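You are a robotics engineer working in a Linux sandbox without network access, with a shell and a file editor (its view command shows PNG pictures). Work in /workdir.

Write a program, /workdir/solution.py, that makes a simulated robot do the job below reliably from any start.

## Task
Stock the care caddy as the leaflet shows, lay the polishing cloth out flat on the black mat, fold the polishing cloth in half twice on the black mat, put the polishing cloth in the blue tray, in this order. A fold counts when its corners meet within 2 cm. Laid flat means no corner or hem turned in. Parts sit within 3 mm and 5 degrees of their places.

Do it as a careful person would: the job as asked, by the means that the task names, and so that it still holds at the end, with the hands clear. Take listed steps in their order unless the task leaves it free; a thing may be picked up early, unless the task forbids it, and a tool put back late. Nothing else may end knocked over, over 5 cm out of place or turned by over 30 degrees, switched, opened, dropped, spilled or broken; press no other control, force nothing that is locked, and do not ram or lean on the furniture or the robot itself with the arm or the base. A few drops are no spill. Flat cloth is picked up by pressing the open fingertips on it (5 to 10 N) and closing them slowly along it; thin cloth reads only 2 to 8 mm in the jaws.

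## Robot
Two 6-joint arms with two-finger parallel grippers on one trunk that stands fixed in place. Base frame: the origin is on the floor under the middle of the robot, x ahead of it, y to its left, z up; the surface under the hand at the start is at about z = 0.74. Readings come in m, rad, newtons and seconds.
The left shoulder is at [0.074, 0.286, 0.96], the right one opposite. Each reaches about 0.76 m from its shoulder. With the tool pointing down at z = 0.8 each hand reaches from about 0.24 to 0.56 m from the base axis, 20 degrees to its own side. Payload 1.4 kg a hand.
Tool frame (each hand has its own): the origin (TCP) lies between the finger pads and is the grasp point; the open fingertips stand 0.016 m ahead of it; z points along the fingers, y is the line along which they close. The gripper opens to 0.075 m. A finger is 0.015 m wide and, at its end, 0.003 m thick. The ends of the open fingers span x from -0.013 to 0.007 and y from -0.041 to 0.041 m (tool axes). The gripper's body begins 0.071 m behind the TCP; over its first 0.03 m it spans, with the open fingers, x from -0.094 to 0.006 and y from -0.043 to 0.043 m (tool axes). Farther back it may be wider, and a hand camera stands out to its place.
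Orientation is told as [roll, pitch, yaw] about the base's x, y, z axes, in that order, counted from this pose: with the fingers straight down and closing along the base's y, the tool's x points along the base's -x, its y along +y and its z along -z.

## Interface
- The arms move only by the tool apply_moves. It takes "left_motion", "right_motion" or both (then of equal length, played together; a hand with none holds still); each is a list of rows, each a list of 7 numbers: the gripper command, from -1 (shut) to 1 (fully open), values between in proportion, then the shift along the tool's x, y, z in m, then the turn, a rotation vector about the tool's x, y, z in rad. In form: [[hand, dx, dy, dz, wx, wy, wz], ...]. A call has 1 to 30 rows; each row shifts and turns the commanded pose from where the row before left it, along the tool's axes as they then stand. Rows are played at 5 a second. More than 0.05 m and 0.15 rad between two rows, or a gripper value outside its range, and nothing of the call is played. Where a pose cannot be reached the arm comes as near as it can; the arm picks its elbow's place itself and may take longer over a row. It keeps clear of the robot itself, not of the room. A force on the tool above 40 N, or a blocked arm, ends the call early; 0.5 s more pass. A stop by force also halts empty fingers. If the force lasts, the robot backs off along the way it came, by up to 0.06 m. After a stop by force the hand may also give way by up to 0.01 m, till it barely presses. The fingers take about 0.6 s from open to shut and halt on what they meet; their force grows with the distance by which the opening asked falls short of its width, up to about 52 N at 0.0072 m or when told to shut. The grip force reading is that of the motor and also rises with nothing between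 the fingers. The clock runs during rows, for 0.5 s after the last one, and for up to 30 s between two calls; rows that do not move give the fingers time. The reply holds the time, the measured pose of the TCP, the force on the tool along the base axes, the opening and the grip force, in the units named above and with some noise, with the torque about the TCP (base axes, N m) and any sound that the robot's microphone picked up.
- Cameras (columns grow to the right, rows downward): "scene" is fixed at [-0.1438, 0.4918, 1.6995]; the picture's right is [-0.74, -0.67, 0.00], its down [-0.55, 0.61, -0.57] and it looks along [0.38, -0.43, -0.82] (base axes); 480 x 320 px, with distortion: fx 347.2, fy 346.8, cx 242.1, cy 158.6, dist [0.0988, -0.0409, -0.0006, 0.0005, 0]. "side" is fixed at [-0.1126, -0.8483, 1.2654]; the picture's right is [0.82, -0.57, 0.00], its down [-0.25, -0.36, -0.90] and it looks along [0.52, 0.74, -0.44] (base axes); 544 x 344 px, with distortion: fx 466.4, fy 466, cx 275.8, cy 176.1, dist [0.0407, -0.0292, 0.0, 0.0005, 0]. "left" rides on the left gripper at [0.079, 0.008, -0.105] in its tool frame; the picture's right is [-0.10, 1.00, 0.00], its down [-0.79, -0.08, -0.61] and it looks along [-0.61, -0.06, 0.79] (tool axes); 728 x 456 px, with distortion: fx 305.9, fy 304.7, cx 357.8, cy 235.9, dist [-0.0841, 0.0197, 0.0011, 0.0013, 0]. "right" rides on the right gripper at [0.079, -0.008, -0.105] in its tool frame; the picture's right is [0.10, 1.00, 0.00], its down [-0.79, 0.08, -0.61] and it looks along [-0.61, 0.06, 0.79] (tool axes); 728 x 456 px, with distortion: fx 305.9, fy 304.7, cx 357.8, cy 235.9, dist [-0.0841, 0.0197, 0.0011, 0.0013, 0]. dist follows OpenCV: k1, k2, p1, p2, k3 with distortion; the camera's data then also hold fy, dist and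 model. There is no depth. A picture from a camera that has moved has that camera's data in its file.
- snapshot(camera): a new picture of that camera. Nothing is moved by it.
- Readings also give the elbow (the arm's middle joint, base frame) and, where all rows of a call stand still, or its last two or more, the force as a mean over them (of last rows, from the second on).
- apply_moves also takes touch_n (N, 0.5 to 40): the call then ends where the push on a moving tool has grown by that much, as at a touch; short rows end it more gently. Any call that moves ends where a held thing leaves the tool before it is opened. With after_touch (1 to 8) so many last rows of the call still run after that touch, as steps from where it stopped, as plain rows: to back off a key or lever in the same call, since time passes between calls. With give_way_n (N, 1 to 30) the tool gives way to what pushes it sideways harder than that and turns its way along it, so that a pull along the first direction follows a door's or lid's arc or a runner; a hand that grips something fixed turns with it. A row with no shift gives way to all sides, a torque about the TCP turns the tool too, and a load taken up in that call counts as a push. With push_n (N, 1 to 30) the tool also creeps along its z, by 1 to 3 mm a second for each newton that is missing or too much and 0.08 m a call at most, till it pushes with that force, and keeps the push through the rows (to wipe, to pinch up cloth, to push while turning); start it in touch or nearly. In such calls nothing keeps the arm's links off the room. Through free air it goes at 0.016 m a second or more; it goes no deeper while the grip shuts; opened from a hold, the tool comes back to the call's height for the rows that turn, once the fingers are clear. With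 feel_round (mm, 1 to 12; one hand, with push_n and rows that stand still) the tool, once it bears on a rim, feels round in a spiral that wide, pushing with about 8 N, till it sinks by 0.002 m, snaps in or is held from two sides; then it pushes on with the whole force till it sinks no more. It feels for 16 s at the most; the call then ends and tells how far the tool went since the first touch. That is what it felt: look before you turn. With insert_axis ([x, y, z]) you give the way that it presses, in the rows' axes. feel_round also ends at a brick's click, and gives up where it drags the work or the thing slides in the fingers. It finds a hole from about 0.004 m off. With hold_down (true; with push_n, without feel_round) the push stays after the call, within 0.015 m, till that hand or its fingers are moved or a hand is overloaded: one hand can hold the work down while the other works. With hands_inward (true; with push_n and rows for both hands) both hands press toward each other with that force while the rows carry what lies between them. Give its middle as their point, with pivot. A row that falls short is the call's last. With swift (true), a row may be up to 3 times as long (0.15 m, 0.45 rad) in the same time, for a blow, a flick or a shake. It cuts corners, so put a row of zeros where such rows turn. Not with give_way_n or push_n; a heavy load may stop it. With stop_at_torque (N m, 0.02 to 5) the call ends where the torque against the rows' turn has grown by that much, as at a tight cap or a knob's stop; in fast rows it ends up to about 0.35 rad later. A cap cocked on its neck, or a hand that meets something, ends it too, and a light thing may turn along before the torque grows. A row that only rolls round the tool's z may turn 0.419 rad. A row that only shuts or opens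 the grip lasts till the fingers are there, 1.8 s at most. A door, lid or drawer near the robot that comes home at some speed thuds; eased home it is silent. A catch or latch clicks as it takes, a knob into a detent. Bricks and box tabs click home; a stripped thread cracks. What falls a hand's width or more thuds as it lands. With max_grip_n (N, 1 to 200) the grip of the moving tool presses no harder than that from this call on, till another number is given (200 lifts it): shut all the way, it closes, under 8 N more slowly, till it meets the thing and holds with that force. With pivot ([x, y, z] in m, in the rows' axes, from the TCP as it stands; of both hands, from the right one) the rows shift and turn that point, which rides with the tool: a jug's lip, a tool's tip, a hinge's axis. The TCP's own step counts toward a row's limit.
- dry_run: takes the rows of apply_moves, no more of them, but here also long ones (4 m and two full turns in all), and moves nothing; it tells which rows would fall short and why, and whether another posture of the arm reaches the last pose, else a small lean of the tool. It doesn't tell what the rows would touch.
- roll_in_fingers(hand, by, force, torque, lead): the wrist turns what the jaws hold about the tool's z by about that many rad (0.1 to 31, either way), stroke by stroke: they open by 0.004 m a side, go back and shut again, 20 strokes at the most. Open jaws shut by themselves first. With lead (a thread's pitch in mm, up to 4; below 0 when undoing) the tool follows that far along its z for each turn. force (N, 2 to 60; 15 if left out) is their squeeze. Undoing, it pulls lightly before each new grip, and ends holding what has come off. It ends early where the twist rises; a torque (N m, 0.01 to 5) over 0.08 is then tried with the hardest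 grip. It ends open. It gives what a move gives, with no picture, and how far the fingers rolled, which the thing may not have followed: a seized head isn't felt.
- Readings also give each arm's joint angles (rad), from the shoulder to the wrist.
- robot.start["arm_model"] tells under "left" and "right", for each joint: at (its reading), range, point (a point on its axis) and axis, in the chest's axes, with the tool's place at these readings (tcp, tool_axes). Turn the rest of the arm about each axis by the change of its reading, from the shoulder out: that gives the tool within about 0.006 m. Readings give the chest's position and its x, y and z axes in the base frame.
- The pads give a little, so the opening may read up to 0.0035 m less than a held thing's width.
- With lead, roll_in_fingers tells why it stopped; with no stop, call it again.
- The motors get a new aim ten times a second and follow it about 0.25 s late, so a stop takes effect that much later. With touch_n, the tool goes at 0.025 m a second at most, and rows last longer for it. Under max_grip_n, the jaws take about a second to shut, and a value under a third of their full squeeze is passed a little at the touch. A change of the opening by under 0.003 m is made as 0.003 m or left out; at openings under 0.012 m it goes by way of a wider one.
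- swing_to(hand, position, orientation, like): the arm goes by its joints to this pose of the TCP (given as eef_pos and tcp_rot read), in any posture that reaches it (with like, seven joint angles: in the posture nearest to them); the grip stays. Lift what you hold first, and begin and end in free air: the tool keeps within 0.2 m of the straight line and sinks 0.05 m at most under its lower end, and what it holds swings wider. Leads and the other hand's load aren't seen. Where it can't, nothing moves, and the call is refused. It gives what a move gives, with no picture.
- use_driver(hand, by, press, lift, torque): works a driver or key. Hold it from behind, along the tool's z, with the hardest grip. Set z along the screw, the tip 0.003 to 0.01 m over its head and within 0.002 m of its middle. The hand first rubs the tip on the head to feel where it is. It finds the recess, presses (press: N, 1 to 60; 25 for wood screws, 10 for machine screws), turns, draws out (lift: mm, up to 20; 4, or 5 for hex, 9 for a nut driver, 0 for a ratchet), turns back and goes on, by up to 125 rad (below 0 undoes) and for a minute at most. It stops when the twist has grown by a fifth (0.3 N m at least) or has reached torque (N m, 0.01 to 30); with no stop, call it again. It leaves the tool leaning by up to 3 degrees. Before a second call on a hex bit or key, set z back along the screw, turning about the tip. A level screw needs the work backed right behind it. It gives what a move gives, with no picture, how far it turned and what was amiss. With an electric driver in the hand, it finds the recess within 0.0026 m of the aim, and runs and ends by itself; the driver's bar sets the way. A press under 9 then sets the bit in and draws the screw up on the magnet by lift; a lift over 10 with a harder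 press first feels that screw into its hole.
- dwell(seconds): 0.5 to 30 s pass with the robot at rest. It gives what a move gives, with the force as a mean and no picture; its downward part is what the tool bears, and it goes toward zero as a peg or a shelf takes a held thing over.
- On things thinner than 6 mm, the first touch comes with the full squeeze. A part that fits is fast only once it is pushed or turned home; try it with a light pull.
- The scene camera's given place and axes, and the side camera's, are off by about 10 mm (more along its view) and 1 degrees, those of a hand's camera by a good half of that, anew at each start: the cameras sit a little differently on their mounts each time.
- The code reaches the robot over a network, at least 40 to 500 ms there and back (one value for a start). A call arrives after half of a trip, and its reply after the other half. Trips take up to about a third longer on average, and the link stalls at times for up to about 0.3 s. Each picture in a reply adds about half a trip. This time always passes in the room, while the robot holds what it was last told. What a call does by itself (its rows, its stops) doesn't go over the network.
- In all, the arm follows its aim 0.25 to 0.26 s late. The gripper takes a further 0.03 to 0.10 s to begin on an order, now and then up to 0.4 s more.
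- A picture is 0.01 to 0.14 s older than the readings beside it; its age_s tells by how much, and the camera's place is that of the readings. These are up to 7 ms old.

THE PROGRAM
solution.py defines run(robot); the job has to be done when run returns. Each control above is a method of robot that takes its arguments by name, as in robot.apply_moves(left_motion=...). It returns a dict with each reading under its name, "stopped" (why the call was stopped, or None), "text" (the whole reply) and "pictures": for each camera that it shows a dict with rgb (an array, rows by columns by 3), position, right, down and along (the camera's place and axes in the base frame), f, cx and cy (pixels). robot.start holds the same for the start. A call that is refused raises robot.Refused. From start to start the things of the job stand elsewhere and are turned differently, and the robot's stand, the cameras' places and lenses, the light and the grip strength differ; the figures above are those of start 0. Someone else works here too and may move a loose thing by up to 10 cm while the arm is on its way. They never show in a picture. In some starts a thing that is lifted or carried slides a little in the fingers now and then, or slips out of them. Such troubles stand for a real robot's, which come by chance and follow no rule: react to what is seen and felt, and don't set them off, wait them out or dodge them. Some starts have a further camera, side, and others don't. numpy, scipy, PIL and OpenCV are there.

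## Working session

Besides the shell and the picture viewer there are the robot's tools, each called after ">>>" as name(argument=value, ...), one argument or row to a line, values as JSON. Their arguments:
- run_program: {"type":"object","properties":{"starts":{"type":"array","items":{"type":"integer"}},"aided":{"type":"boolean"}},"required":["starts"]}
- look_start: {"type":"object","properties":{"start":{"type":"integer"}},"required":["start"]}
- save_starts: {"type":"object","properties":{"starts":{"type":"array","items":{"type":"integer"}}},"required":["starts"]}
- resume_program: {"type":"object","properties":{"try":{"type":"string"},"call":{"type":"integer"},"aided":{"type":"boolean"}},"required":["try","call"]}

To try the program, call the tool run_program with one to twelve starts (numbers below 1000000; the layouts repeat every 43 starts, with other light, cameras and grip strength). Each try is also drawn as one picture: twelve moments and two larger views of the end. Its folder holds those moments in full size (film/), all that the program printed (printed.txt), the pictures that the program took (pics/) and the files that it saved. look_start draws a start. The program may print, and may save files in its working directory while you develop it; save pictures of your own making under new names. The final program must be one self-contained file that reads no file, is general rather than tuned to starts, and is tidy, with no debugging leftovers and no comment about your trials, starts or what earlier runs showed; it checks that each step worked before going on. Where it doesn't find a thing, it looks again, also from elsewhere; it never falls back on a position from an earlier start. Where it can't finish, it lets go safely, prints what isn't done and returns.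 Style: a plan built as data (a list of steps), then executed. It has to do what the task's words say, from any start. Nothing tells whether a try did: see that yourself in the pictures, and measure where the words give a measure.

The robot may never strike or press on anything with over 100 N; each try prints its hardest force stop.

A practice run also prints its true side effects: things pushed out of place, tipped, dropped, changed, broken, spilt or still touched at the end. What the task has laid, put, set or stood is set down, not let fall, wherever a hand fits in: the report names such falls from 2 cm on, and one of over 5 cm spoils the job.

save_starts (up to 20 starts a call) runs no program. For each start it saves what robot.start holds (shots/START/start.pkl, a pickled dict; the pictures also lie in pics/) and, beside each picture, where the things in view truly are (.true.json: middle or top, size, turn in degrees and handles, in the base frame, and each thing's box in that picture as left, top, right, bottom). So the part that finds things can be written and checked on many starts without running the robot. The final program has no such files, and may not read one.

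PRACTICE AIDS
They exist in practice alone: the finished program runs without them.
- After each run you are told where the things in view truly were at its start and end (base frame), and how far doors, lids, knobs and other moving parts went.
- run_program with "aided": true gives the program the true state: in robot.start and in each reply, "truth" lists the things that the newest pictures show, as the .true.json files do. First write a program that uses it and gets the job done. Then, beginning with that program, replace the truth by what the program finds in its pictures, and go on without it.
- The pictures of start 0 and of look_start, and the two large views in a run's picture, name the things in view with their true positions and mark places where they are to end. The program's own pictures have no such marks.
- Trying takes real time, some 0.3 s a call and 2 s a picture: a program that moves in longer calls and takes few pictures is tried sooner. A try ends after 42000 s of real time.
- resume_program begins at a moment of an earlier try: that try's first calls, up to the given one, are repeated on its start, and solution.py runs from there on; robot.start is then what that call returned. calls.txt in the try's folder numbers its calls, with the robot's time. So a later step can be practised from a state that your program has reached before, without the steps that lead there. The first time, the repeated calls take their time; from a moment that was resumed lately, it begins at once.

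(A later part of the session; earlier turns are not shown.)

>>> run_program(
  starts=[0,1,2,3,5,6,8,9,10,11,13,31],
  aided=true,
)

```text
start 0: the program ran to its end; ended at 296 s after 175 calls; force stops 0; side effects: none; picture: runs/012_start0/film.png
truly, at the start (base frame, m): floor oil bottle middle [0.245, -0.443, 0.79], turned -50.0 degrees; beeswax jar middle [0.261, -0.24, 0.76], turned -5.0 degrees; felt buffer middle [0.305, -0.36, 0.764], turned 150.0 degrees; light stain pot middle [0.306, -0.436, 0.763], turned -168.0 degrees; dark stain pot middle [0.224, -0.334, 0.763], turned -3.0 degrees; polishing cloth middle [0.533, 0.367, 0.763], its own corners [[0.502, 0.348, 0.741], [0.568, 0.28, 0.741], [0.49, 0.31, 0.763], [0.569, 0.472, 0.741]], 20% lying open; black mat top [0.353, 0.03, 0.744], turned -90.0 degrees; tray top [0.276, 0.393, 0.744], turned -92.0 degrees; care caddy middle [0.423, -0.295, 0.753], turned -90.0 degrees; leaflet middle [0.667, -0.212, 0.873], turned -90.0 degrees; blue tray middle [0.276, 0.393, 0.75], turned -92.0 degrees; yellow plug middle [0.33, -0.58, 0.747], turned -90.0 degrees
truly, at the end (base frame, m): floor oil bottle middle [0.245, -0.443, 0.79], turned -50.0 degrees; beeswax jar middle [0.261, -0.24, 0.76], turned -5.0 degrees; felt buffer middle [0.305, -0.36, 0.764], turned 150.0 degrees; light stain pot middle [0.306, -0.436, 0.763], turned -168.0 degrees; dark stain pot middle [0.224, -0.334, 0.763], turned -3.0 degrees; polishing cloth middle [0.389, 0.011, 0.748], its own corners [[0.513, 0.166, 0.753], [0.525, -0.099, 0.767], [0.283, -0.147, 0.745], [0.244, 0.129, 0.76]], 90% lying open; black mat top [0.353, 0.03, 0.744], turned -90.0 degrees; tray top [0.276, 0.393,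 0.744], turned -92.0 degrees; care caddy middle [0.423, -0.295, 0.753], turned -90.0 degrees; blue tray middle [0.276, 0.393, 0.75], turned -92.0 degrees; leaflet middle [0.667, -0.212, 0.873], turned -90.0 degrees

start 1: the program ran to its end; ended at 157 s after 78 calls; force stops 0; side effects: none; picture: runs/012_start1/film.png
truly, at the start (base frame, m): floor oil bottle middle [0.496, -0.47, 0.79], turned -82.0 degrees; beeswax jar middle [0.398, -0.307, 0.76], turned -86.0 degrees; felt buffer middle [0.374, -0.43, 0.764], turned 149.0 degrees; light stain pot middle [0.309, -0.308, 0.763], turned 63.0 degrees; dark stain pot middle [0.312, -0.244, 0.763], turned -3.0 degrees; polishing cloth middle [0.656, 0.312, 0.762], its own corners [[0.618, 0.295, 0.741], [0.689, 0.221, 0.741], [0.615, 0.256, 0.757], [0.686, 0.434, 0.741]], 21% lying open; black mat top [0.453, -0.02, 0.744], turned -90.0 degrees; tray top [0.409, 0.331, 0.744], turned -96.0 degrees; yellow lead middle [0.331, -0.66, 0.743]; yellow plug middle [0.43, -0.63, 0.747], turned -90.0 degrees; blue tray middle [0.409, 0.331, 0.75], turned -96.0 degrees; yellow plug middle [0.43, -0.69, 0.747], turned -90.0 degrees; care caddy middle [0.523, -0.345, 0.753], turned -90.0 degrees; gypsum cube middle [0.523, -0.698, 0.775], turned -90.0 degrees; red plug middle [0.43, -0.774, 0.747], turned -90.0 degrees; cement cube middle [0.523, -0.776, 0.775], turned -90.0 degrees
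truly, at the end (base frame, m): floor oil bottle middle [0.496, -0.47, 0.79], turned -82.0 degrees; beeswax jar middle [0.398, -0.307, 0.76], turned -86.0 degrees; felt buffer middle [0.374, -0.43, 0.764], turned 149.0 degrees; light stain pot middle [0.309, -0.308, 0.763], turned 63.0 degrees; dark stain pot middle [0.312, -0.244, 0.763], turned -3.0 degrees; polishing cloth middle [0.429, 0.008, 0.747], its own corners [[0.56, 0.155, 0.754], [0.292, 0.134, 0.757], [0.293, -0.138, 0.75], [0.575, -0.125, 0.745]], 94% lying open; black mat top [0.453, -0.02, 0.744], turned -90.0 degrees; tray top [0.409, 0.331, 0.744], turned -96.0 degrees; blue tray middle [0.409, 0.331, 0.75], turned -96.0 degrees; care caddy middle [0.523, -0.345, 0.753], turned -90.0 degrees; leaflet middle [0.789, -0.196, 0.873], turned -96.0 degrees

start 2: the program ran to its end; ended at 342 s after 171 calls; force stops 0; side effects: none; picture: runs/012_start2/film.png
truly, at the start (base frame, m): floor oil bottle middle [0.287, -0.136, 0.79], turned -171.0 degrees; beeswax jar middle [0.266, -0.22, 0.76], turned -117.0 degrees; felt buffer middle [0.222, -0.304, 0.764], turned -170.0 degrees; light stain pot middle [0.348, -0.331, 0.763], turned 10.0 degrees; dark stain pot middle [0.208, -0.112, 0.763], turned 158.0 degrees; polishing cloth middle [0.549, 0.512, 0.766], its own corners [[0.507, 0.484, 0.741], [0.568, 0.4, 0.741], [0.494, 0.47, 0.759], [0.601, 0.571, 0.741]], 20% lying open; black mat top [0.353, 0.13, 0.744], turned -90.0 degrees; tray top [0.284, 0.485, 0.744], turned -99.0 degrees; care caddy middle [0.423, -0.195, 0.753], turned -90.0 degrees; blue tray middle [0.284, 0.485, 0.75], turned -99.0 degrees; leaflet middle [0.664, -0.119, 0.873], turned -91.0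 degrees
truly, at the end (base frame, m): floor oil bottle middle [0.287, -0.136, 0.79], turned -171.0 degrees; beeswax jar middle [0.266, -0.22, 0.76], turned -117.0 degrees; felt buffer middle [0.222, -0.304, 0.764], turned -170.0 degrees; light stain pot middle [0.348, -0.331, 0.763], turned 10.0 degrees; dark stain pot middle [0.208, -0.112, 0.763], turned 158.0 degrees; polishing cloth middle [0.382, 0.109, 0.747], its own corners [[0.236, 0.242, 0.753], [0.26, -0.036, 0.745], [0.53, -0.02, 0.746], [0.512, 0.246, 0.747]], 94% lying open; black mat top [0.353, 0.13, 0.744], turned -90.0 degrees; tray top [0.284, 0.485, 0.744], turned -99.0 degrees; blue tray middle [0.284, 0.485, 0.75], turned -99.0 degrees; care caddy middle [0.423, -0.195, 0.753], turned -90.0 degrees; leaflet middle [0.664, -0.119, 0.873], turned -91.0 degrees

start 3: the program ran to its end; ended at 398 s after 178 calls; force stops 0; side effects: none; picture: runs/012_start3/film.png
truly, at the start (base frame, m): floor oil bottle middle [0.404, -0.382, 0.79], turned 58.0 degrees; beeswax jar middle [0.401, -0.254, 0.76], turned -99.0 degrees; felt buffer middle [0.393, -0.475, 0.764], turned -170.0 degrees; light stain pot middle [0.322, -0.268, 0.763], turned 163.0 degrees; dark stain pot middle [0.312, -0.328, 0.763], turned -30.0 degrees; polishing cloth middle [0.616, 0.365, 0.762], its own corners [[0.574, 0.357, 0.741], [0.579, 0.265, 0.741], [0.554, 0.365, 0.775], [0.708, 0.442, 0.741]], 21% lying open; black mat top [0.453, 0.03, 0.744], turned -90.0 degrees; tray top [0.393, 0.389, 0.744], turned -86.0 degrees; care caddy middle [0.523, -0.295, 0.753], turned -90.0 degrees; blue tray middle [0.393, 0.389, 0.75], turned -86.0 degrees; yellow plug middle [0.43, -0.58,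 0.747], turned -90.0 degrees
truly, at the end (base frame, m): floor oil bottle middle [0.404, -0.382, 0.79], turned 58.0 degrees; beeswax jar middle [0.401, -0.254, 0.76], turned -99.0 degrees; felt buffer middle [0.393, -0.475, 0.764], turned -170.0 degrees; light stain pot middle [0.322, -0.268, 0.763], turned 163.0 degrees; dark stain pot middle [0.312, -0.328, 0.763], turned -30.0 degrees; polishing cloth middle [0.427, 0.018, 0.748], its own corners [[0.289, 0.16, 0.751], [0.29, -0.119, 0.745], [0.551, -0.132, 0.747], [0.561, 0.155, 0.745]], 90% lying open; black mat top [0.453, 0.03, 0.744], turned -90.0 degrees; tray top [0.393, 0.389, 0.744], turned -86.0 degrees; blue tray middle [0.393, 0.389, 0.75], turned -86.0 degrees; care caddy middle [0.523, -0.295, 0.753], turned -90.0 degrees; leaflet middle [0.767, -0.142, 0.873], turned -103.0 degrees

start 5: the program ran to its end; ended at 248 s after 111 calls; force stops 0; side effects: none; picture: runs/012_start5/film.png
truly, at the start (base frame, m): floor oil bottle middle [0.219, -0.456, 0.79], turned -174.0 degrees; beeswax jar middle [0.288, -0.432, 0.76], turned 9.0 degrees; felt buffer middle [0.3, -0.551, 0.764], turned -9.0 degrees; light stain pot middle [0.24, -0.352, 0.763], turned -49.0 degrees; dark stain pot middle [0.279, -0.297, 0.763], turned -172.0 degrees; polishing cloth middle [0.47, 0.301, 0.76], its own corners [[0.431, 0.285, 0.741], [0.487, 0.192, 0.741], [0.421, 0.252, 0.747], [0.538, 0.385, 0.743]], 22% lying open; black mat top [0.353, -0.07, 0.744], turned -90.0 degrees; tray top [0.283, 0.285, 0.744], turned -92.0 degrees; care caddy middle [0.423, -0.395, 0.753], turned -90.0 degrees; blue tray middle [0.283, 0.285, 0.75], turned -92.0 degrees; leaflet middle [0.679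, -0.193, 0.873], turned -100.0 degrees
truly, at the end (base frame, m): floor oil bottle middle [0.219, -0.456, 0.79], turned -174.0 degrees; beeswax jar middle [0.288, -0.432, 0.76], turned 9.0 degrees; felt buffer middle [0.3, -0.551, 0.764], turned -9.0 degrees; light stain pot middle [0.24, -0.352, 0.763], turned -49.0 degrees; dark stain pot middle [0.279, -0.297, 0.763], turned -172.0 degrees; polishing cloth middle [0.331, -0.051, 0.747], its own corners [[0.19, -0.179, 0.762], [0.458, -0.194, 0.745], [0.472, 0.082, 0.746], [0.207, 0.093, 0.748]], 93% lying open; black mat top [0.353, -0.07, 0.744], turned -90.0 degrees; tray top [0.283, 0.285, 0.744], turned -92.0 degrees; blue tray middle [0.283, 0.285, 0.75], turned -92.0 degrees; care caddy middle [0.423, -0.395, 0.753], turned -90.0 degrees; leaflet middle [0.679, -0.193, 0.873], turned -100.0 degrees

start 6: the program ran to its end; ended at 130 s after 77 calls; force stops 1, the hardest at 40 N; side effects: none; picture: runs/012_start6/film.png
truly, at the start (base frame, m): floor oil bottle middle [0.309, -0.447, 0.79], turned -6.0 degrees; beeswax jar middle [0.295, -0.328, 0.76], turned 137.0 degrees; felt buffer middle [0.302, -0.516, 0.764], turned -2.0 degrees; light stain pot middle [0.369, -0.465, 0.763], turned 84.0 degrees; dark stain pot middle [0.365, -0.536, 0.763], turned -110.0 degrees; polishing cloth middle [0.581, 0.294, 0.765], its own corners [[0.548, 0.274, 0.741], [0.604, 0.203, 0.741], [0.543, 0.254, 0.771], [0.629, 0.4, 0.742]], 22% lying open; black mat top [0.403, -0.07, 0.744], turned -90.0 degrees; tray top [0.348, 0.296, 0.744], turned -97.0 degrees; yellow lead middle [0.281, -0.71, 0.743]; yellow plug middle [0.38, -0.68, 0.747], turned -90.0 degrees; care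 caddy middle [0.473, -0.395, 0.753], turned -90.0 degrees; blue tray middle [0.348, 0.296, 0.75], turned -97.0 degrees; yellow plug middle [0.38, -0.74, 0.747], turned -90.0 degrees; gypsum cube middle [0.473, -0.748, 0.775], turned -90.0 degrees; red plug middle [0.38, -0.824, 0.747], turned -90.0 degrees
truly, at the end (base frame, m): floor oil bottle middle [0.309, -0.447, 0.79], turned -6.0 degrees; beeswax jar middle [0.295, -0.328, 0.76], turned 137.0 degrees; felt buffer middle [0.302, -0.516, 0.764], turned -2.0 degrees; light stain pot middle [0.369, -0.465, 0.763], turned 84.0 degrees; dark stain pot middle [0.365, -0.536, 0.763], turned -110.0 degrees; polishing cloth middle [0.386, -0.039, 0.746], its own corners [[0.25, -0.184, 0.751], [0.52, -0.171, 0.759], [0.518, 0.109, 0.748], [0.246, 0.094, 0.747]], 96% lying open; black mat top [0.403, -0.07, 0.744], turned -90.0 degrees; tray top [0.348, 0.296, 0.744], turned -97.0 degrees; care caddy middle [0.473, -0.395, 0.753], turned -90.0 degrees; blue tray middle [0.348, 0.296, 0.75], turned -97.0 degrees

start 8: the program ran to its end; ended at 142 s after 81 calls; force stops 0; side effects: none; picture: runs/012_start8/film.png
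truly, at the start (base frame, m): floor oil bottle middle [0.314, -0.403, 0.79], turned -117.0 degrees; beeswax jar middle [0.422, -0.539, 0.76], turned 117.0 degrees; felt buffer middle [0.393, -0.356, 0.764], turned 5.0 degrees; light stain pot middle [0.314, -0.329, 0.763], turned 89.0 degrees; dark stain pot middle [0.355, -0.461, 0.763], turned -173.0 degrees; polishing cloth middle [0.61, 0.236, 0.764], its own corners [[0.577, 0.231, 0.741], [0.613, 0.154, 0.741], [0.541, 0.197, 0.779], [0.698, 0.308, 0.741]], 18% lying open; black mat top [0.453, -0.07, 0.744], turned -90.0 degrees; tray top [0.41, 0.253, 0.744], turned -87.0 degrees; care caddy middle [0.523, -0.395, 0.753], turned -90.0 degrees; blue tray middle [0.41, 0.253, 0.75], turned -87.0 degrees
truly, at the end (base frame, m): floor oil bottle middle [0.314, -0.403, 0.79], turned -117.0 degrees; beeswax jar middle [0.422, -0.539, 0.76], turned 117.0 degrees; felt buffer middle [0.393, -0.356, 0.764], turned 5.0 degrees; light stain pot middle [0.314, -0.329, 0.763], turned 89.0 degrees; dark stain pot middle [0.355, -0.461, 0.763], turned -173.0 degrees; polishing cloth middle [0.425, -0.075, 0.746], its own corners [[0.552, -0.22, 0.761], [0.574, 0.055, 0.752], [0.29, 0.074, 0.749], [0.281, -0.205, 0.753]], 98% lying open; black mat top [0.453, -0.07, 0.744], turned -90.0 degrees; tray top [0.41, 0.253, 0.744], turned -87.0 degrees; blue tray middle [0.41, 0.253, 0.75], turned -87.0 degrees; care caddy middle [0.523, -0.395, 0.753], turned -90.0 degrees

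start 9: the program ran to its end; ended at 218 s after 113 calls; force stops 0; side effects: none; picture: runs/012_start9/film.png
truly, at the start (base frame, m): floor oil bottle middle [0.324, -0.547, 0.79], turned -156.0 degrees; beeswax jar middle [0.315, -0.471, 0.76], turned 107.0 degrees; felt buffer middle [0.333, -0.379, 0.764], turned -130.0 degrees; light stain pot middle [0.252, -0.58, 0.763], turned 94.0 degrees; dark stain pot middle [0.256, -0.387, 0.763], turned 142.0 degrees; polishing cloth middle [0.548, 0.21, 0.762], its own corners [[0.517, 0.223, 0.741], [0.555, 0.114, 0.741], [0.501, 0.158, 0.741], [0.605, 0.262, 0.741]], 19% lying open; black mat top [0.403, -0.12, 0.744], turned -90.0 degrees; tray top [0.329, 0.221, 0.744], turned -88.0 degrees; care caddy middle [0.473, -0.445, 0.753], turned -90.0 degrees; blue tray middle [0.329, 0.221, 0.75], turned -88.0 degrees
truly, at the end (base frame, m): floor oil bottle middle [0.324, -0.547, 0.79], turned -156.0 degrees; beeswax jar middle [0.315, -0.471, 0.76], turned 107.0 degrees; felt buffer middle [0.333, -0.379, 0.764], turned -130.0 degrees; light stain pot middle [0.252, -0.58, 0.763], turned 94.0 degrees; dark stain pot middle [0.256, -0.387, 0.763], turned 142.0 degrees; polishing cloth middle [0.38, -0.1, 0.746], its own corners [[0.517, -0.245, 0.75], [0.504, 0.022, 0.745], [0.24, 0.041, 0.75], [0.24, -0.233, 0.748]], 97% lying open; black mat top [0.403, -0.12, 0.744], turned -90.0 degrees; tray top [0.329, 0.221, 0.744], turned -88.0 degrees; blue tray middle [0.329, 0.221, 0.75], turned -88.0 degrees; care caddy middle [0.473, -0.445, 0.753], turned -90.0 degrees

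start 10: the program ran to its end; ended at 300 s after 162 calls; force stops 0; side effects: none; picture: runs/012_start10/film.png
truly, at the start (base frame, m): floor oil bottle middle [0.415, -0.574, 0.79], turned 154.0 degrees; beeswax jar middle [0.33, -0.544, 0.76], turned 46.0 degrees; felt buffer middle [0.315, -0.364, 0.764], turned -82.0 degrees; light stain pot middle [0.391, -0.47, 0.763], turned 41.0 degrees; dark stain pot middle [0.294, -0.432, 0.763], turned -51.0 degrees; polishing cloth middle [0.607, 0.242, 0.761], its own corners [[0.564, 0.253, 0.741], [0.574, 0.16, 0.741], [0.548, 0.187, 0.785], [0.707, 0.316, 0.741]], 24% lying open; black mat top [0.453, -0.12, 0.744], turned -90.0 degrees; tray top [0.402, 0.21, 0.744], turned -79.0 degrees; blue tray middle [0.402, 0.21, 0.75], turned -79.0 degrees; yellow lead middle [0.331, -0.76, 0.743]; yellow plug middle [0.43, -0.73, 0.747], turned -90.0 degrees; care caddy middle [0.523, -0.445, 0.753], turned -90.0 degrees; yellow plug middle [0.43, -0.79, 0.747], turned -90.0 degrees
truly, at the end (base frame, m): floor oil bottle middle [0.415, -0.574, 0.79], turned 154.0 degrees; beeswax jar middle [0.33, -0.544, 0.76], turned 46.0 degrees; felt buffer middle [0.315, -0.364, 0.764], turned -82.0 degrees; light stain pot middle [0.391, -0.47, 0.763], turned 41.0 degrees; dark stain pot middle [0.294, -0.432, 0.763], turned -51.0 degrees; polishing cloth middle [0.447, -0.119, 0.746], its own corners [[0.569, 0.033, 0.755], [0.316, -0.025, 0.766], [0.332, -0.279, 0.748], [0.588, -0.204, 0.747]], 95% lying open; black mat top [0.453, -0.12, 0.744], turned -90.0 degrees; tray top [0.402, 0.21, 0.744], turned -79.0 degrees; blue tray middle [0.402, 0.21, 0.75], turned -79.0 degrees; care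 caddy middle [0.523, -0.445, 0.753], turned -90.0 degrees

start 11: the program ran to its end; ended at 108 s after 61 calls; force stops 0; side effects: none; picture: runs/012_start11/film.png
truly, at the start (base frame, m): floor oil bottle middle [0.339, -0.159, 0.79], turned -101.0 degrees; beeswax jar middle [0.271, -0.266, 0.76], turned -94.0 degrees; felt buffer middle [0.279, -0.347, 0.764], turned -168.0 degrees; light stain pot middle [0.261, -0.174, 0.763], turned -137.0 degrees; dark stain pot middle [0.373, -0.358, 0.763], turned 6.0 degrees; polishing cloth middle [0.552, 0.415, 0.759], its own corners [[0.512, 0.406, 0.741], [0.52, 0.305, 0.741], [0.493, 0.383, 0.762], [0.637, 0.516, 0.742]], 24% lying open; black mat top [0.403, 0.08, 0.744], turned -90.0 degrees; tray top [0.357, 0.417, 0.744], turned -90.0 degrees; yellow lead middle [0.281, -0.56, 0.743]; yellow plug middle [0.38, -0.53, 0.747], turned -90.0 degrees; yellow plug middle [0.38, -0.59, 0.747], turned -90.0 degrees; gypsum cube middle [0.473, -0.598, 0.775], turned -90.0 degrees; red plug middle [0.38, -0.674, 0.747], turned -90.0 degrees; cement cube middle [0.473, -0.676, 0.775], turned -90.0 degrees; care caddy middle [0.473, -0.245, 0.753], turned -90.0 degrees; blue tray middle [0.357, 0.417, 0.75], turned -90.0 degrees
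truly, at the end (base frame, m): floor oil bottle middle [0.339, -0.159, 0.79], turned -101.0 degrees; beeswax jar middle [0.271, -0.266, 0.76], turned -94.0 degrees; felt buffer middle [0.279, -0.347, 0.764], turned -168.0 degrees; light stain pot middle [0.261, -0.174, 0.763], turned -137.0 degrees; dark stain pot middle [0.373, -0.358, 0.763], turned 6.0 degrees; polishing cloth middle [0.355, 0.067, 0.746], its own corners [[0.504, -0.062, 0.747], [0.479, 0.216, 0.745], [0.229, 0.192, 0.745], [0.231, -0.087, 0.749]], 93% lying open; black mat top [0.403, 0.08, 0.744], turned -90.0 degrees; tray top [0.357, 0.417, 0.744], turned -90.0 degrees; blue tray middle [0.357, 0.417, 0.75], turned -90.0 degrees; care caddy middle [0.473, -0.245, 0.753], turned -90.0 degrees; leaflet middle [0.72, -0.176, 0.873], turned -100.0 degrees

start 13: the program ran to its end; ended at 55 s after 30 calls; force stops 0; side effects: none; picture: runs/012_start13/film.png
truly, at the start (base frame, m): floor oil bottle middle [0.373, -0.299, 0.79], turned 87.0 degrees; beeswax jar middle [0.413, -0.411, 0.76], turned 158.0 degrees; felt buffer middle [0.443, -0.312, 0.764], turned -15.0 degrees; light stain pot middle [0.325, -0.433, 0.763], turned 100.0 degrees; dark stain pot middle [0.359, -0.496, 0.763], turned 97.0 degrees; polishing cloth middle [0.658, 0.355, 0.761], its own corners [[0.626, 0.358, 0.741], [0.642, 0.261, 0.741], [0.606, 0.317, 0.756], [0.75, 0.443, 0.743]], 23% lying open; black mat top [0.503, -0.02, 0.744], turned -90.0 degrees; tray top [0.437, 0.3, 0.744], turned -84.0 degrees; yellow lead middle [0.381, -0.66, 0.743]; yellow plug middle [0.48, -0.63, 0.747], turned -90.0 degrees; blue tray middle [0.437, 0.3, 0.75], turned -84.0 degrees; yellow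 plug middle [0.48, -0.69, 0.747], turned -90.0 degrees; care caddy middle [0.573, -0.345, 0.753], turned -90.0 degrees; red plug middle [0.48, -0.774, 0.747], turned -90.0 degrees
truly, at the end (base frame, m): floor oil bottle middle [0.373, -0.299, 0.79], turned 87.0 degrees; beeswax jar middle [0.413, -0.411, 0.76], turned 158.0 degrees; felt buffer middle [0.443, -0.312, 0.764], turned -15.0 degrees; light stain pot middle [0.325, -0.433, 0.763], turned 100.0 degrees; dark stain pot middle [0.359, -0.496, 0.763], turned 97.0 degrees; polishing cloth middle [0.673, 0.377, 0.76], its own corners [[0.668, 0.401, 0.741], [0.658, 0.285, 0.741], [0.609, 0.364, 0.754], [0.769, 0.401, 0.741]], 21% lying open; black mat top [0.503, -0.02, 0.744], turned -90.0 degrees; tray top [0.437, 0.3, 0.744], turned -84.0 degrees; blue tray middle [0.437, 0.3, 0.75], turned -84.0 degrees; care caddy middle [0.573, -0.345, 0.753], turned -90.0 degrees; leaflet middle [0.83, -0.2, 0.873], turned -95.0 degrees

start 31: the program ran to its end; ended at 127 s after 67 calls; force stops 0; side effects: none; picture: runs/012_start31/film.png
truly, at the start (base frame, m): floor oil bottle middle [0.402, -0.193, 0.79], turned 108.0 degrees; beeswax jar middle [0.538, -0.387, 0.76], turned -135.0 degrees; felt buffer middle [0.457, -0.274, 0.764], turned -87.0 degrees; light stain pot middle [0.346, -0.372, 0.763], turned 152.0 degrees; dark stain pot middle [0.325, -0.162, 0.763], turned -75.0 degrees; polishing cloth middle [0.611, 0.411, 0.758], its own corners [[0.573, 0.403, 0.741], [0.624, 0.319, 0.741], [0.551, 0.38, 0.741], [0.675, 0.527, 0.744]], 23% lying open; black mat top [0.503, 0.08, 0.744], turned -90.0 degrees; tray top [0.447, 0.4, 0.744], turned -96.0 degrees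; yellow lead middle [0.381, -0.56, 0.743]; yellow plug middle [0.48, -0.53, 0.747], turned -90.0 degrees; yellow plug middle [0.48, -0.59, 0.747], turned -90.0 degrees; blue tray middle [0.447, 0.4, 0.75], turned -96.0 degrees; red plug middle [0.48, -0.674, 0.747], turned -90.0 degrees; gypsum cube middle [0.573, -0.598, 0.775], turned -90.0 degrees; care caddy middle [0.573, -0.245, 0.753], turned -90.0 degrees; cement cube middle [0.573, -0.676, 0.775], turned -90.0 degrees
truly, at the end (base frame, m): floor oil bottle middle [0.402, -0.193, 0.79], turned 108.0 degrees; beeswax jar middle [0.538, -0.387, 0.76], turned -135.0 degrees; felt buffer middle [0.457, -0.274, 0.764], turned -87.0 degrees; light stain pot middle [0.346, -0.372, 0.763], turned 152.0 degrees; dark stain pot middle [0.325, -0.162, 0.763], turned -75.0 degrees; polishing cloth middle [0.493, 0.06, 0.745], its own corners [[0.355, 0.203, 0.745], [0.353, -0.084, 0.745], [0.639, -0.071, 0.746], [0.628, 0.205, 0.745]], 97% lying open; black mat top [0.503, 0.08, 0.744], turned -90.0 degrees; tray top [0.447, 0.4, 0.744], turned -96.0 degrees; blue tray middle [0.447, 0.4, 0.75], turned -96.0 degrees; care caddy middle [0.573, -0.245, 0.753], turned -90.0 degrees; leaflet middle [0.792, -0.157, 0.873], turned -99.0 degrees
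```

```bash
cd /workdir; ls; wc -l src/*.py dev/*.py; ls runs | tail -30
```

```text
__pycache__
dev
pics
py
runs
shots
solution.py
src
src_old
start0
view
   161 src/a_base.py
   174 src/b_motion.py
   196 src/c_view.py
   143 src/d_landmarks.py
   106 src/e_calibration.py
    74 src/e_room.py
   176 src/f_cell.py
    85 src/g_cloth_sight.py
   254 src/h_cloth_hands.py
    40 dev/fake.py
    37 dev/hooks.py
    58 dev/lib.py
    16 dev/reach.py
     8 dev/seq.py
    12 dev/sheet.py
    10 dev/summ.py
    10 dev/summ2.py
     6 dev/t.py
    64 dev/t_cal.py
    26 dev/t_cal2.py
     7 dev/t_data.py
    20 dev/t_mount.py
    11 dev/t_plan.py
    29 dev/t_probe.py
    28 dev/t_probe2.py
    12 dev/t_probe3.py
    17 dev/t_probe4.py
    16 dev/t_sur.py
    27 dev/x_calib.py
    30 dev/x_cloth1.py
   101 dev/x_cloth2.py
   135 dev/x_cloth3.py
    93 dev/x_cloth4.py
    72 dev/x_cloth5.py
    36 dev/x_common.py
    58 dev/x_probe.py
    20 dev/x_t.py
  2368 total
010_start2
010_start21
010_start31
010_start39
010_start5
010_start9
011_start0
011_start1
011_start10
011_start11
011_start2
011_start3
011_start4
011_start5
011_start6
011_start7
011_start8
011_start9
012_start0
012_start1
012_start10
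012_start11
012_start13
012_start2
012_start3
012_start31
012_start5
012_start6
012_start8
012_start9
```

```bash
cd /workdir; cat src/a_base.py src/b_motion.py
```

```text
import math
import re

import cv2
import numpy as np
from scipy import ndimage, optimize
from scipy.spatial.transform import Rotation

SIDES = ("left", "right")
TABLE_Z = 0.740
MAT_Z = 0.744
OPEN_WIDTH = 0.075
FINGERTIPS = np.array([0.002, 0.0, 0.016])
FINGERS_DOWN = np.diag([-1.0, 1.0, -1.0])
UP = np.array([0.0, 0.0, 1.0])


def other_side(side):
    return SIDES[1 - SIDES.index(side)]


def rot(vector):
    vector = np.array(vector, float)
    return Rotation.from_rotvec(vector.reshape(-1, 3)).as_matrix().reshape(vector.shape + (3,))


def rotvec(matrix):
    return Rotation.from_matrix(matrix).as_rotvec()


def unit(v):
    v = np.asarray(v, float)
    return v / max(np.linalg.norm(v), 1e-12)


def wrap(angle, period=2 * math.pi):
    return (angle + period / 2) % period - period / 2


def heading(vector):
    vector = np.asarray(vector, float)
    return np.arctan2(vector[..., 1], vector[..., 0])


def level(angle):
    return np.stack([np.cos(angle), np.sin(angle), np.zeros_like(angle)], -1)


def at_height(point, z):
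    return np.array([point[0], point[1], z], float)


def apart(a, b):
    """Level distance between two points."""
    return math.hypot(a[0] - b[0], a[1] - b[1])


def frame(axes, origin):
    pose = np.zeros(np.broadcast_shapes(np.shape(axes)[:-2], np.shape(origin)[:-1]) + (4, 4))
    pose[..., :3, :3], pose[..., :3, 3], pose[..., 3, 3] = axes, origin, 1.0
    return pose


def inverse(pose):
    return frame(pose[:3, :3].T, -pose[:3, :3].T @ pose[:3, 3])


def apply(pose, points):
    """Points given in a pose's own axes, in the axes that the pose (or each of several) is given in."""
    points = np.asarray(points, float)
    origin = pose[..., :3, 3] if points.ndim == 1 or pose.ndim == 2 else pose[..., None, :3, 3]
    return points @ np.swapaxes(pose[..., :3, :3], -1, -2) + origin


def nudge(six):
    return frame(rot(six[3:]), six[:3])


def shifted(pose, by):
    return frame(pose[..., :3, :3], pose[..., :3, 3] + by)


def raised(pose, by):
    return shifted(pose, by * UP)


def tool_axes(yaw, lean=0.0):
    """Fingers down, turned by yaw, their tips leaning ahead by lean."""
    return rot(np.multiply.outer(yaw, UP)) @ rot(np.multiply.outer(lean, [0, -1, 0])) @ FINGERS_DOWN


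def tips_of(pose):
    return apply(pose, FINGERTIPS)


def with_tips_at(point, axes):
    return frame(axes, point - axes @ FINGERTIPS)


def blend(a, b, share):
    turn = rot(share * rotvec(a[:3, :3].T @ b[:3, :3]))
    return frame(a[:3, :3] @ turn, a[:3, 3] + share * (b[:3, 3] - a[:3, 3]))


class Kinematics:
    """One arm's joints (yaw, three pitches, yaw, roll), from the robot's own description of it."""

    JOINTS = [0, 1, 3, 4, 5, 6]

    def __init__(self, start, side):
        model = start["arm_model"][side]
        chest = np.array(start["chest position"], float)
        self.range = np.array(model["range"])[self.JOINTS]
        self.range[2, 0] = 0.5
        self.points = np.array(model["point"])[self.JOINTS] + chest
        self.axes = np.array([unit(a) for a in np.array(model["axis"])[self.JOINTS]])
        self.tool = frame(Rotation.from_matrix(np.array(model["tool_axes"]).T).as_matrix(), model["tcp"] + chest)
        self.first = self.tool
        self.tool, self.points, self.axes = self.chain(-np.array(model["at"])[self.JOINTS])
        self.base = self.points[0]
        self.wrist = apply(inverse(self.tool), [self.points[3, 0], self.base[1], self.points[4, 2]])

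    def chain(self, q):
        """Tool pose, and each joint's point and axis, at joint angles q."""
        turns = rot(self.axes * np.asarray(q)[..., None])
        turn, shift, points, axes = np.broadcast_to(np.eye(3), turns[..., 0, :, :].shape), 0.0, [], []
        for i in range(6):
            points.append(turn @ self.points[i] + shift)
            axes.append(turn @ self.axes[i])
            turn = turn @ turns[..., i, :, :]
            shift = points[i] - turn @ self.points[i]
        return frame(turn, shift) @ self.tool, np.stack(points, -2), np.stack(axes, -2)

    def forward(self, q):
        return self.chain(q)[0]

    def solve(self, pose, least_elbow=-math.inf):
        """Joint angles that give this pose (or each of several), whatever their ranges."""
        shoulder, elbow, pitch, turn = (self.points[1:5] - self.base)[:, [0, 2]]
        wrist = apply(pose, self.wrist) - self.base
        yaw, sign = heading(wrist), self.axes[4, 0]
        rest = rot(np.multiply.outer(-yaw, UP)) @ pose[..., :3, :3] @ self.tool[:3, :3].T
        tilt = np.arctan2(sign * rest[..., 0, 1], sign * rest[..., 2, 1])
        roll = np.arctan2(sign * rest[..., 1, 0], -sign * rest[..., 1, 2])
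        upper, fore, link = elbow[1] - shoulder[1], np.linalg.norm(pitch - elbow), turn[1] - pitch[1]
        out = np.hypot(wrist[..., 0], wrist[..., 1]) - shoulder[0] - link * np.sin(tilt)
        up = wrist[..., 2] - shoulder[1] - link * np.cos(tilt)
        fold = np.arccos(np.clip((out ** 2 + up ** 2 - upper ** 2 - fore ** 2) / (2 * upper * fore), -1, 1))
        fold = np.maximum(fold, least_elbow + math.atan2(*(pitch - elbow)))
        first = np.arctan2(out, up) - np.arctan2(fore * np.sin(fold), upper + fore * np.cos(fold))
        second = fold - math.atan2(*(pitch - elbow))
        return np.stack([yaw * self.axes[0, 2], first, second, wrap(tilt - first - second),
                         np.arccos(np.clip(rest[..., 1, 1], -1, 1)), roll], -1)

    def allows(self, q, margin=0.0):
        return np.all((q > self.range[:, 0] + margin) & (q < self.range[:, 1] - margin), axis=-1)

    def nearest(self, pose):
        """The pose itself, or the one at which the joints come to their ends."""
        low, high = self.range.T + [[0.012], [-0.012]]
        return pose if self.allows(self.solve(pose), 0.012) else self.forward(np.clip(self.solve(pose, low[2]), low, high))


class Trouble(Exception):
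    """A step that cannot be finished."""


class Hindered(Trouble):
    """A move that the arms could not make."""


class Hand:
    """What one hand was last told, and what it last read."""

    FRICTION = np.array([0.0035, 0.010, 0.011, 0.007, 0.005, 0.006])

    def __init__(self, start, side):
        self.side = side
        self.sign = 1.0 if side == "left" else -1.0
        self.arm = Kinematics(start, side)
        self.read(start)
        self.goal = self.arm.first.copy()
        self.aim = self.arm.first.copy()
        self.lead = np.zeros(6)
        self.grip = 1.0

    def read(self, reply):
        name = self.side
        self.q = np.array(reply[name + "_joint angles"], float)[Kinematics.JOINTS]
        axes = Rotation.from_euler("xyz", reply[name + "_tcp_rot"]).as_matrix() @ FINGERS_DOWN
        self.pose = frame(axes, reply[name + "_eef_pos"])
        self.width = reply[name + "_gripper_width"]
        self.force = np.array(reply.get(name + "_mean force", reply[name + "_ft_force"]), float)

    def commands(self, path):
        """For each (pose, grip): the pose to command, led by as much as the joints trail, and that lead."""
        q, lead, result = self.arm.solve(self.goal), self.lead, []
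        for pose, _ in path:
            new = self.arm.solve(pose)
            lead = np.clip(lead + 12 * (new - q), -self.FRICTION, self.FRICTION)
            q = new
            result.append((self.arm.forward(q + lead) @ inverse(self.arm.forward(q)) @ pose, lead))
        return result


def grip_for(width):
    return float(np.clip(2 * width / OPEN_WIDTH - 1, -1, 1))


def gap(a, b):
    """Distance and angle between two poses."""
    return np.linalg.norm(a[:3, 3] - b[:3, 3]), np.linalg.norm(rotvec(a[:3, :3].T @ b[:3, :3]))


class Rig:
    """Turns poses in the robot's readings into rows, and keeps track of the commanded poses."""

    def __init__(self, robot):
        self.robot = robot
        self.hands = {side: Hand(robot.start, side) for side in SIDES}
        self.reply = robot.start
        self.rows_played = 0

    def take(self, reply):
        self.reply = reply
        for hand in self.hands.values():
            hand.read(reply)
        return reply

    def play(self, paths, **options):
        """Plays lists of (pose, grip), one row each. Returns why it stopped early, or None."""
        count = max(len(path) for path in paths.values())
        for first in range(0, count, 30):
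            motions, parts = {}, {}
            for side, path in paths.items():
                hand = self.hands[side]
                part = [(hand.arm.nearest(pose), grip) for pose, grip in (path + path[-1:] * count)[first:min(first + 30, count)]]
                parts[side] = [(*row, *command) for row, command in zip(part, hand.commands(part))]
                rows, last = [], hand.aim
                for _, grip, aim, _ in parts[side]:
                    step = inverse(last) @ aim
                    six = np.r_[step[:3, 3], rotvec(step[:3, :3])]
                    six /= max(1.0, np.linalg.norm(six[:3]) / 0.049, np.linalg.norm(six[3:]) / 0.148)
                    rows.append([float(v) for v in (grip, *six)])
                    last = last @ nudge(six)
                parts[side][-1] = (*parts[side][-1][:2], last, parts[side][-1][3])
                motions[side + "_motion"] = rows
            reply = self.take(self.robot.apply_moves(**motions, **options))
            astray = [self.follow(self.hands[side], part, reply["stopped"], options) for side, part in parts.items()]
            if reply["stopped"] or any(astray):
                row = re.search(r"row (\d+)", reply["stopped"] or "")
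                self.rows_played = first + (int(row[1]) - 1 if row else 0)
                return reply["stopped"] or "a hand fell short of its path"
        return None

    def follow(self, hand, part, stopped, options):
        """Works out where a call left the commanded pose; true if the hand did not keep to its path."""
        before = (hand.goal, hand.grip, hand.aim, hand.lead)
        hand.goal, hand.grip, hand.aim, hand.lead = part[-1]
        distance, angle = gap(hand.goal, hand.pose)
        short = any(key.startswith(hand.side) and "out of reach" in key for key in self.reply)
        astray = short or angle > 0.1 or (distance > 0.03 and "push_n" not in options)
        if stopped or astray:
            stops = [(blend(a[0], b[0], s), b[1], blend(a[2], b[2], s), b[3])
                     for a, b in zip([before] + part, part) for s in np.linspace(0, 1, 11)]
            hand.goal, hand.grip, hand.aim, hand.lead = min(stops, key=lambda s: np.dot(gap(s[0], hand.pose), (1, 0.1)))
            distance, angle = gap(hand.goal, hand.pose)
            if short or distance > 0.02 or angle > 0.06:
                hand.goal, hand.aim = hand.pose.copy(), hand.pose.copy()
        if "push_n" in options:
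            off = hand.pose[:3, 3] - hand.goal[:3, 3]
            along = hand.goal[:3, 2]
            off = off if "feel_round" in options else along * (along @ off)
            hand.goal, hand.aim = shifted(hand.goal, off), shifted(hand.aim, off + 0.002 * along)
        return astray and not stopped

    def route(self, goals, grips=None, speed=0.2, by_joints=False):
        """Rows that take the hands together through their lists of poses, and the leg that each row is on."""
        paths, legs = {side: [] for side in goals}, []
        last = {side: self.hands[side].goal for side in goals}
        for leg in range(max(len(goal) for goal in goals.values())):
            ends = {side: goal[min(leg, len(goal) - 1)] for side, goal in goals.items()}
            curves = {side: self.curve(self.hands[side], last[side], end, by_joints) for side, end in ends.items()}
            rows = 1
            for curve in curves.values():
                poses = [curve(s) for s in np.linspace(0, 1, 7)]
                distance, angle = 6 * np.max([gap(a, b) for a, b in zip(poses, poses[1:])], axis=0)
                rows = max(rows, math.ceil(distance / min(0.035, speed / 5) - 1e-6), math.ceil(angle / 0.11))
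            for side, curve in curves.items():
                grip = (grips or {}).get(side, self.hands[side].grip)
                paths[side] += [(curve((i + 1) / rows), grip) for i in range(rows)]
            legs += [leg] * rows
            last = ends
        return paths, legs

    @staticmethod
    def curve(hand, a, b, by_joints):
        """The way from pose a to b: straight where the arm can do that, else by its joints."""
        qa, qb = hand.arm.solve(a), hand.arm.solve(b)
        if by_joints or not hand.arm.allows(hand.arm.solve(blend(a, b, 0.5))):
            return lambda s: hand.arm.forward(qa + s * (qb - qa))
        return lambda s: blend(a, b, s)

    def go(self, goals, grips=None, speed=0.2, rest=0, by_joints=False, persist=False, **options):
        """Moves through the poses; with persist, on to the end even if something slips from a hand."""
        goals = {side: goal if isinstance(goal, list) else [goal] for side, goal in goals.items()}
        paths, legs = self.route(goals, grips, speed, by_joints)
        stopped = self.play({side: path + path[-1:] * rest for side, path in paths.items()}, **options)
        if persist and stopped and "left the tool" in stopped:
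            leg = legs[min(self.rows_played, len(legs) - 1)]
            return self.go({side: goal[min(leg, len(goal) - 1):] for side, goal in goals.items()},
                           grips, speed, rest, by_joints, persist, **options)
        if not stopped and not options:
            for side in goals:
                hand = self.hands[side]
                if hand.pose[2, 3] > MAT_Z + 0.1:
                    hand.aim = shifted(hand.aim, 0.3 * (hand.pose[:3, 3] - hand.goal[:3, 3]))
        return stopped

    def trim(self, sides, within=0.0015, tries=3):
        """Works the hands onto their goals against the joints' friction."""
        for _ in range(tries):
            paths = {}
            for side in sides:
                hand = self.hands[side]
                if np.linalg.norm(hand.goal[:3, 3] - hand.pose[:3, 3]) > within:
                    goal = hand.goal
                    hand.aim = shifted(hand.aim, hand.pose[:3, 3] - goal[:3, 3])
                    hand.goal = frame(goal[:3, :3], hand.pose[:3, 3])
                    paths[side] = [(goal, hand.grip)]
            if not paths or self.play(paths):
                return

    def picture(self, camera):
        return self.robot.snapshot(camera=camera)["pictures"][camera]
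```

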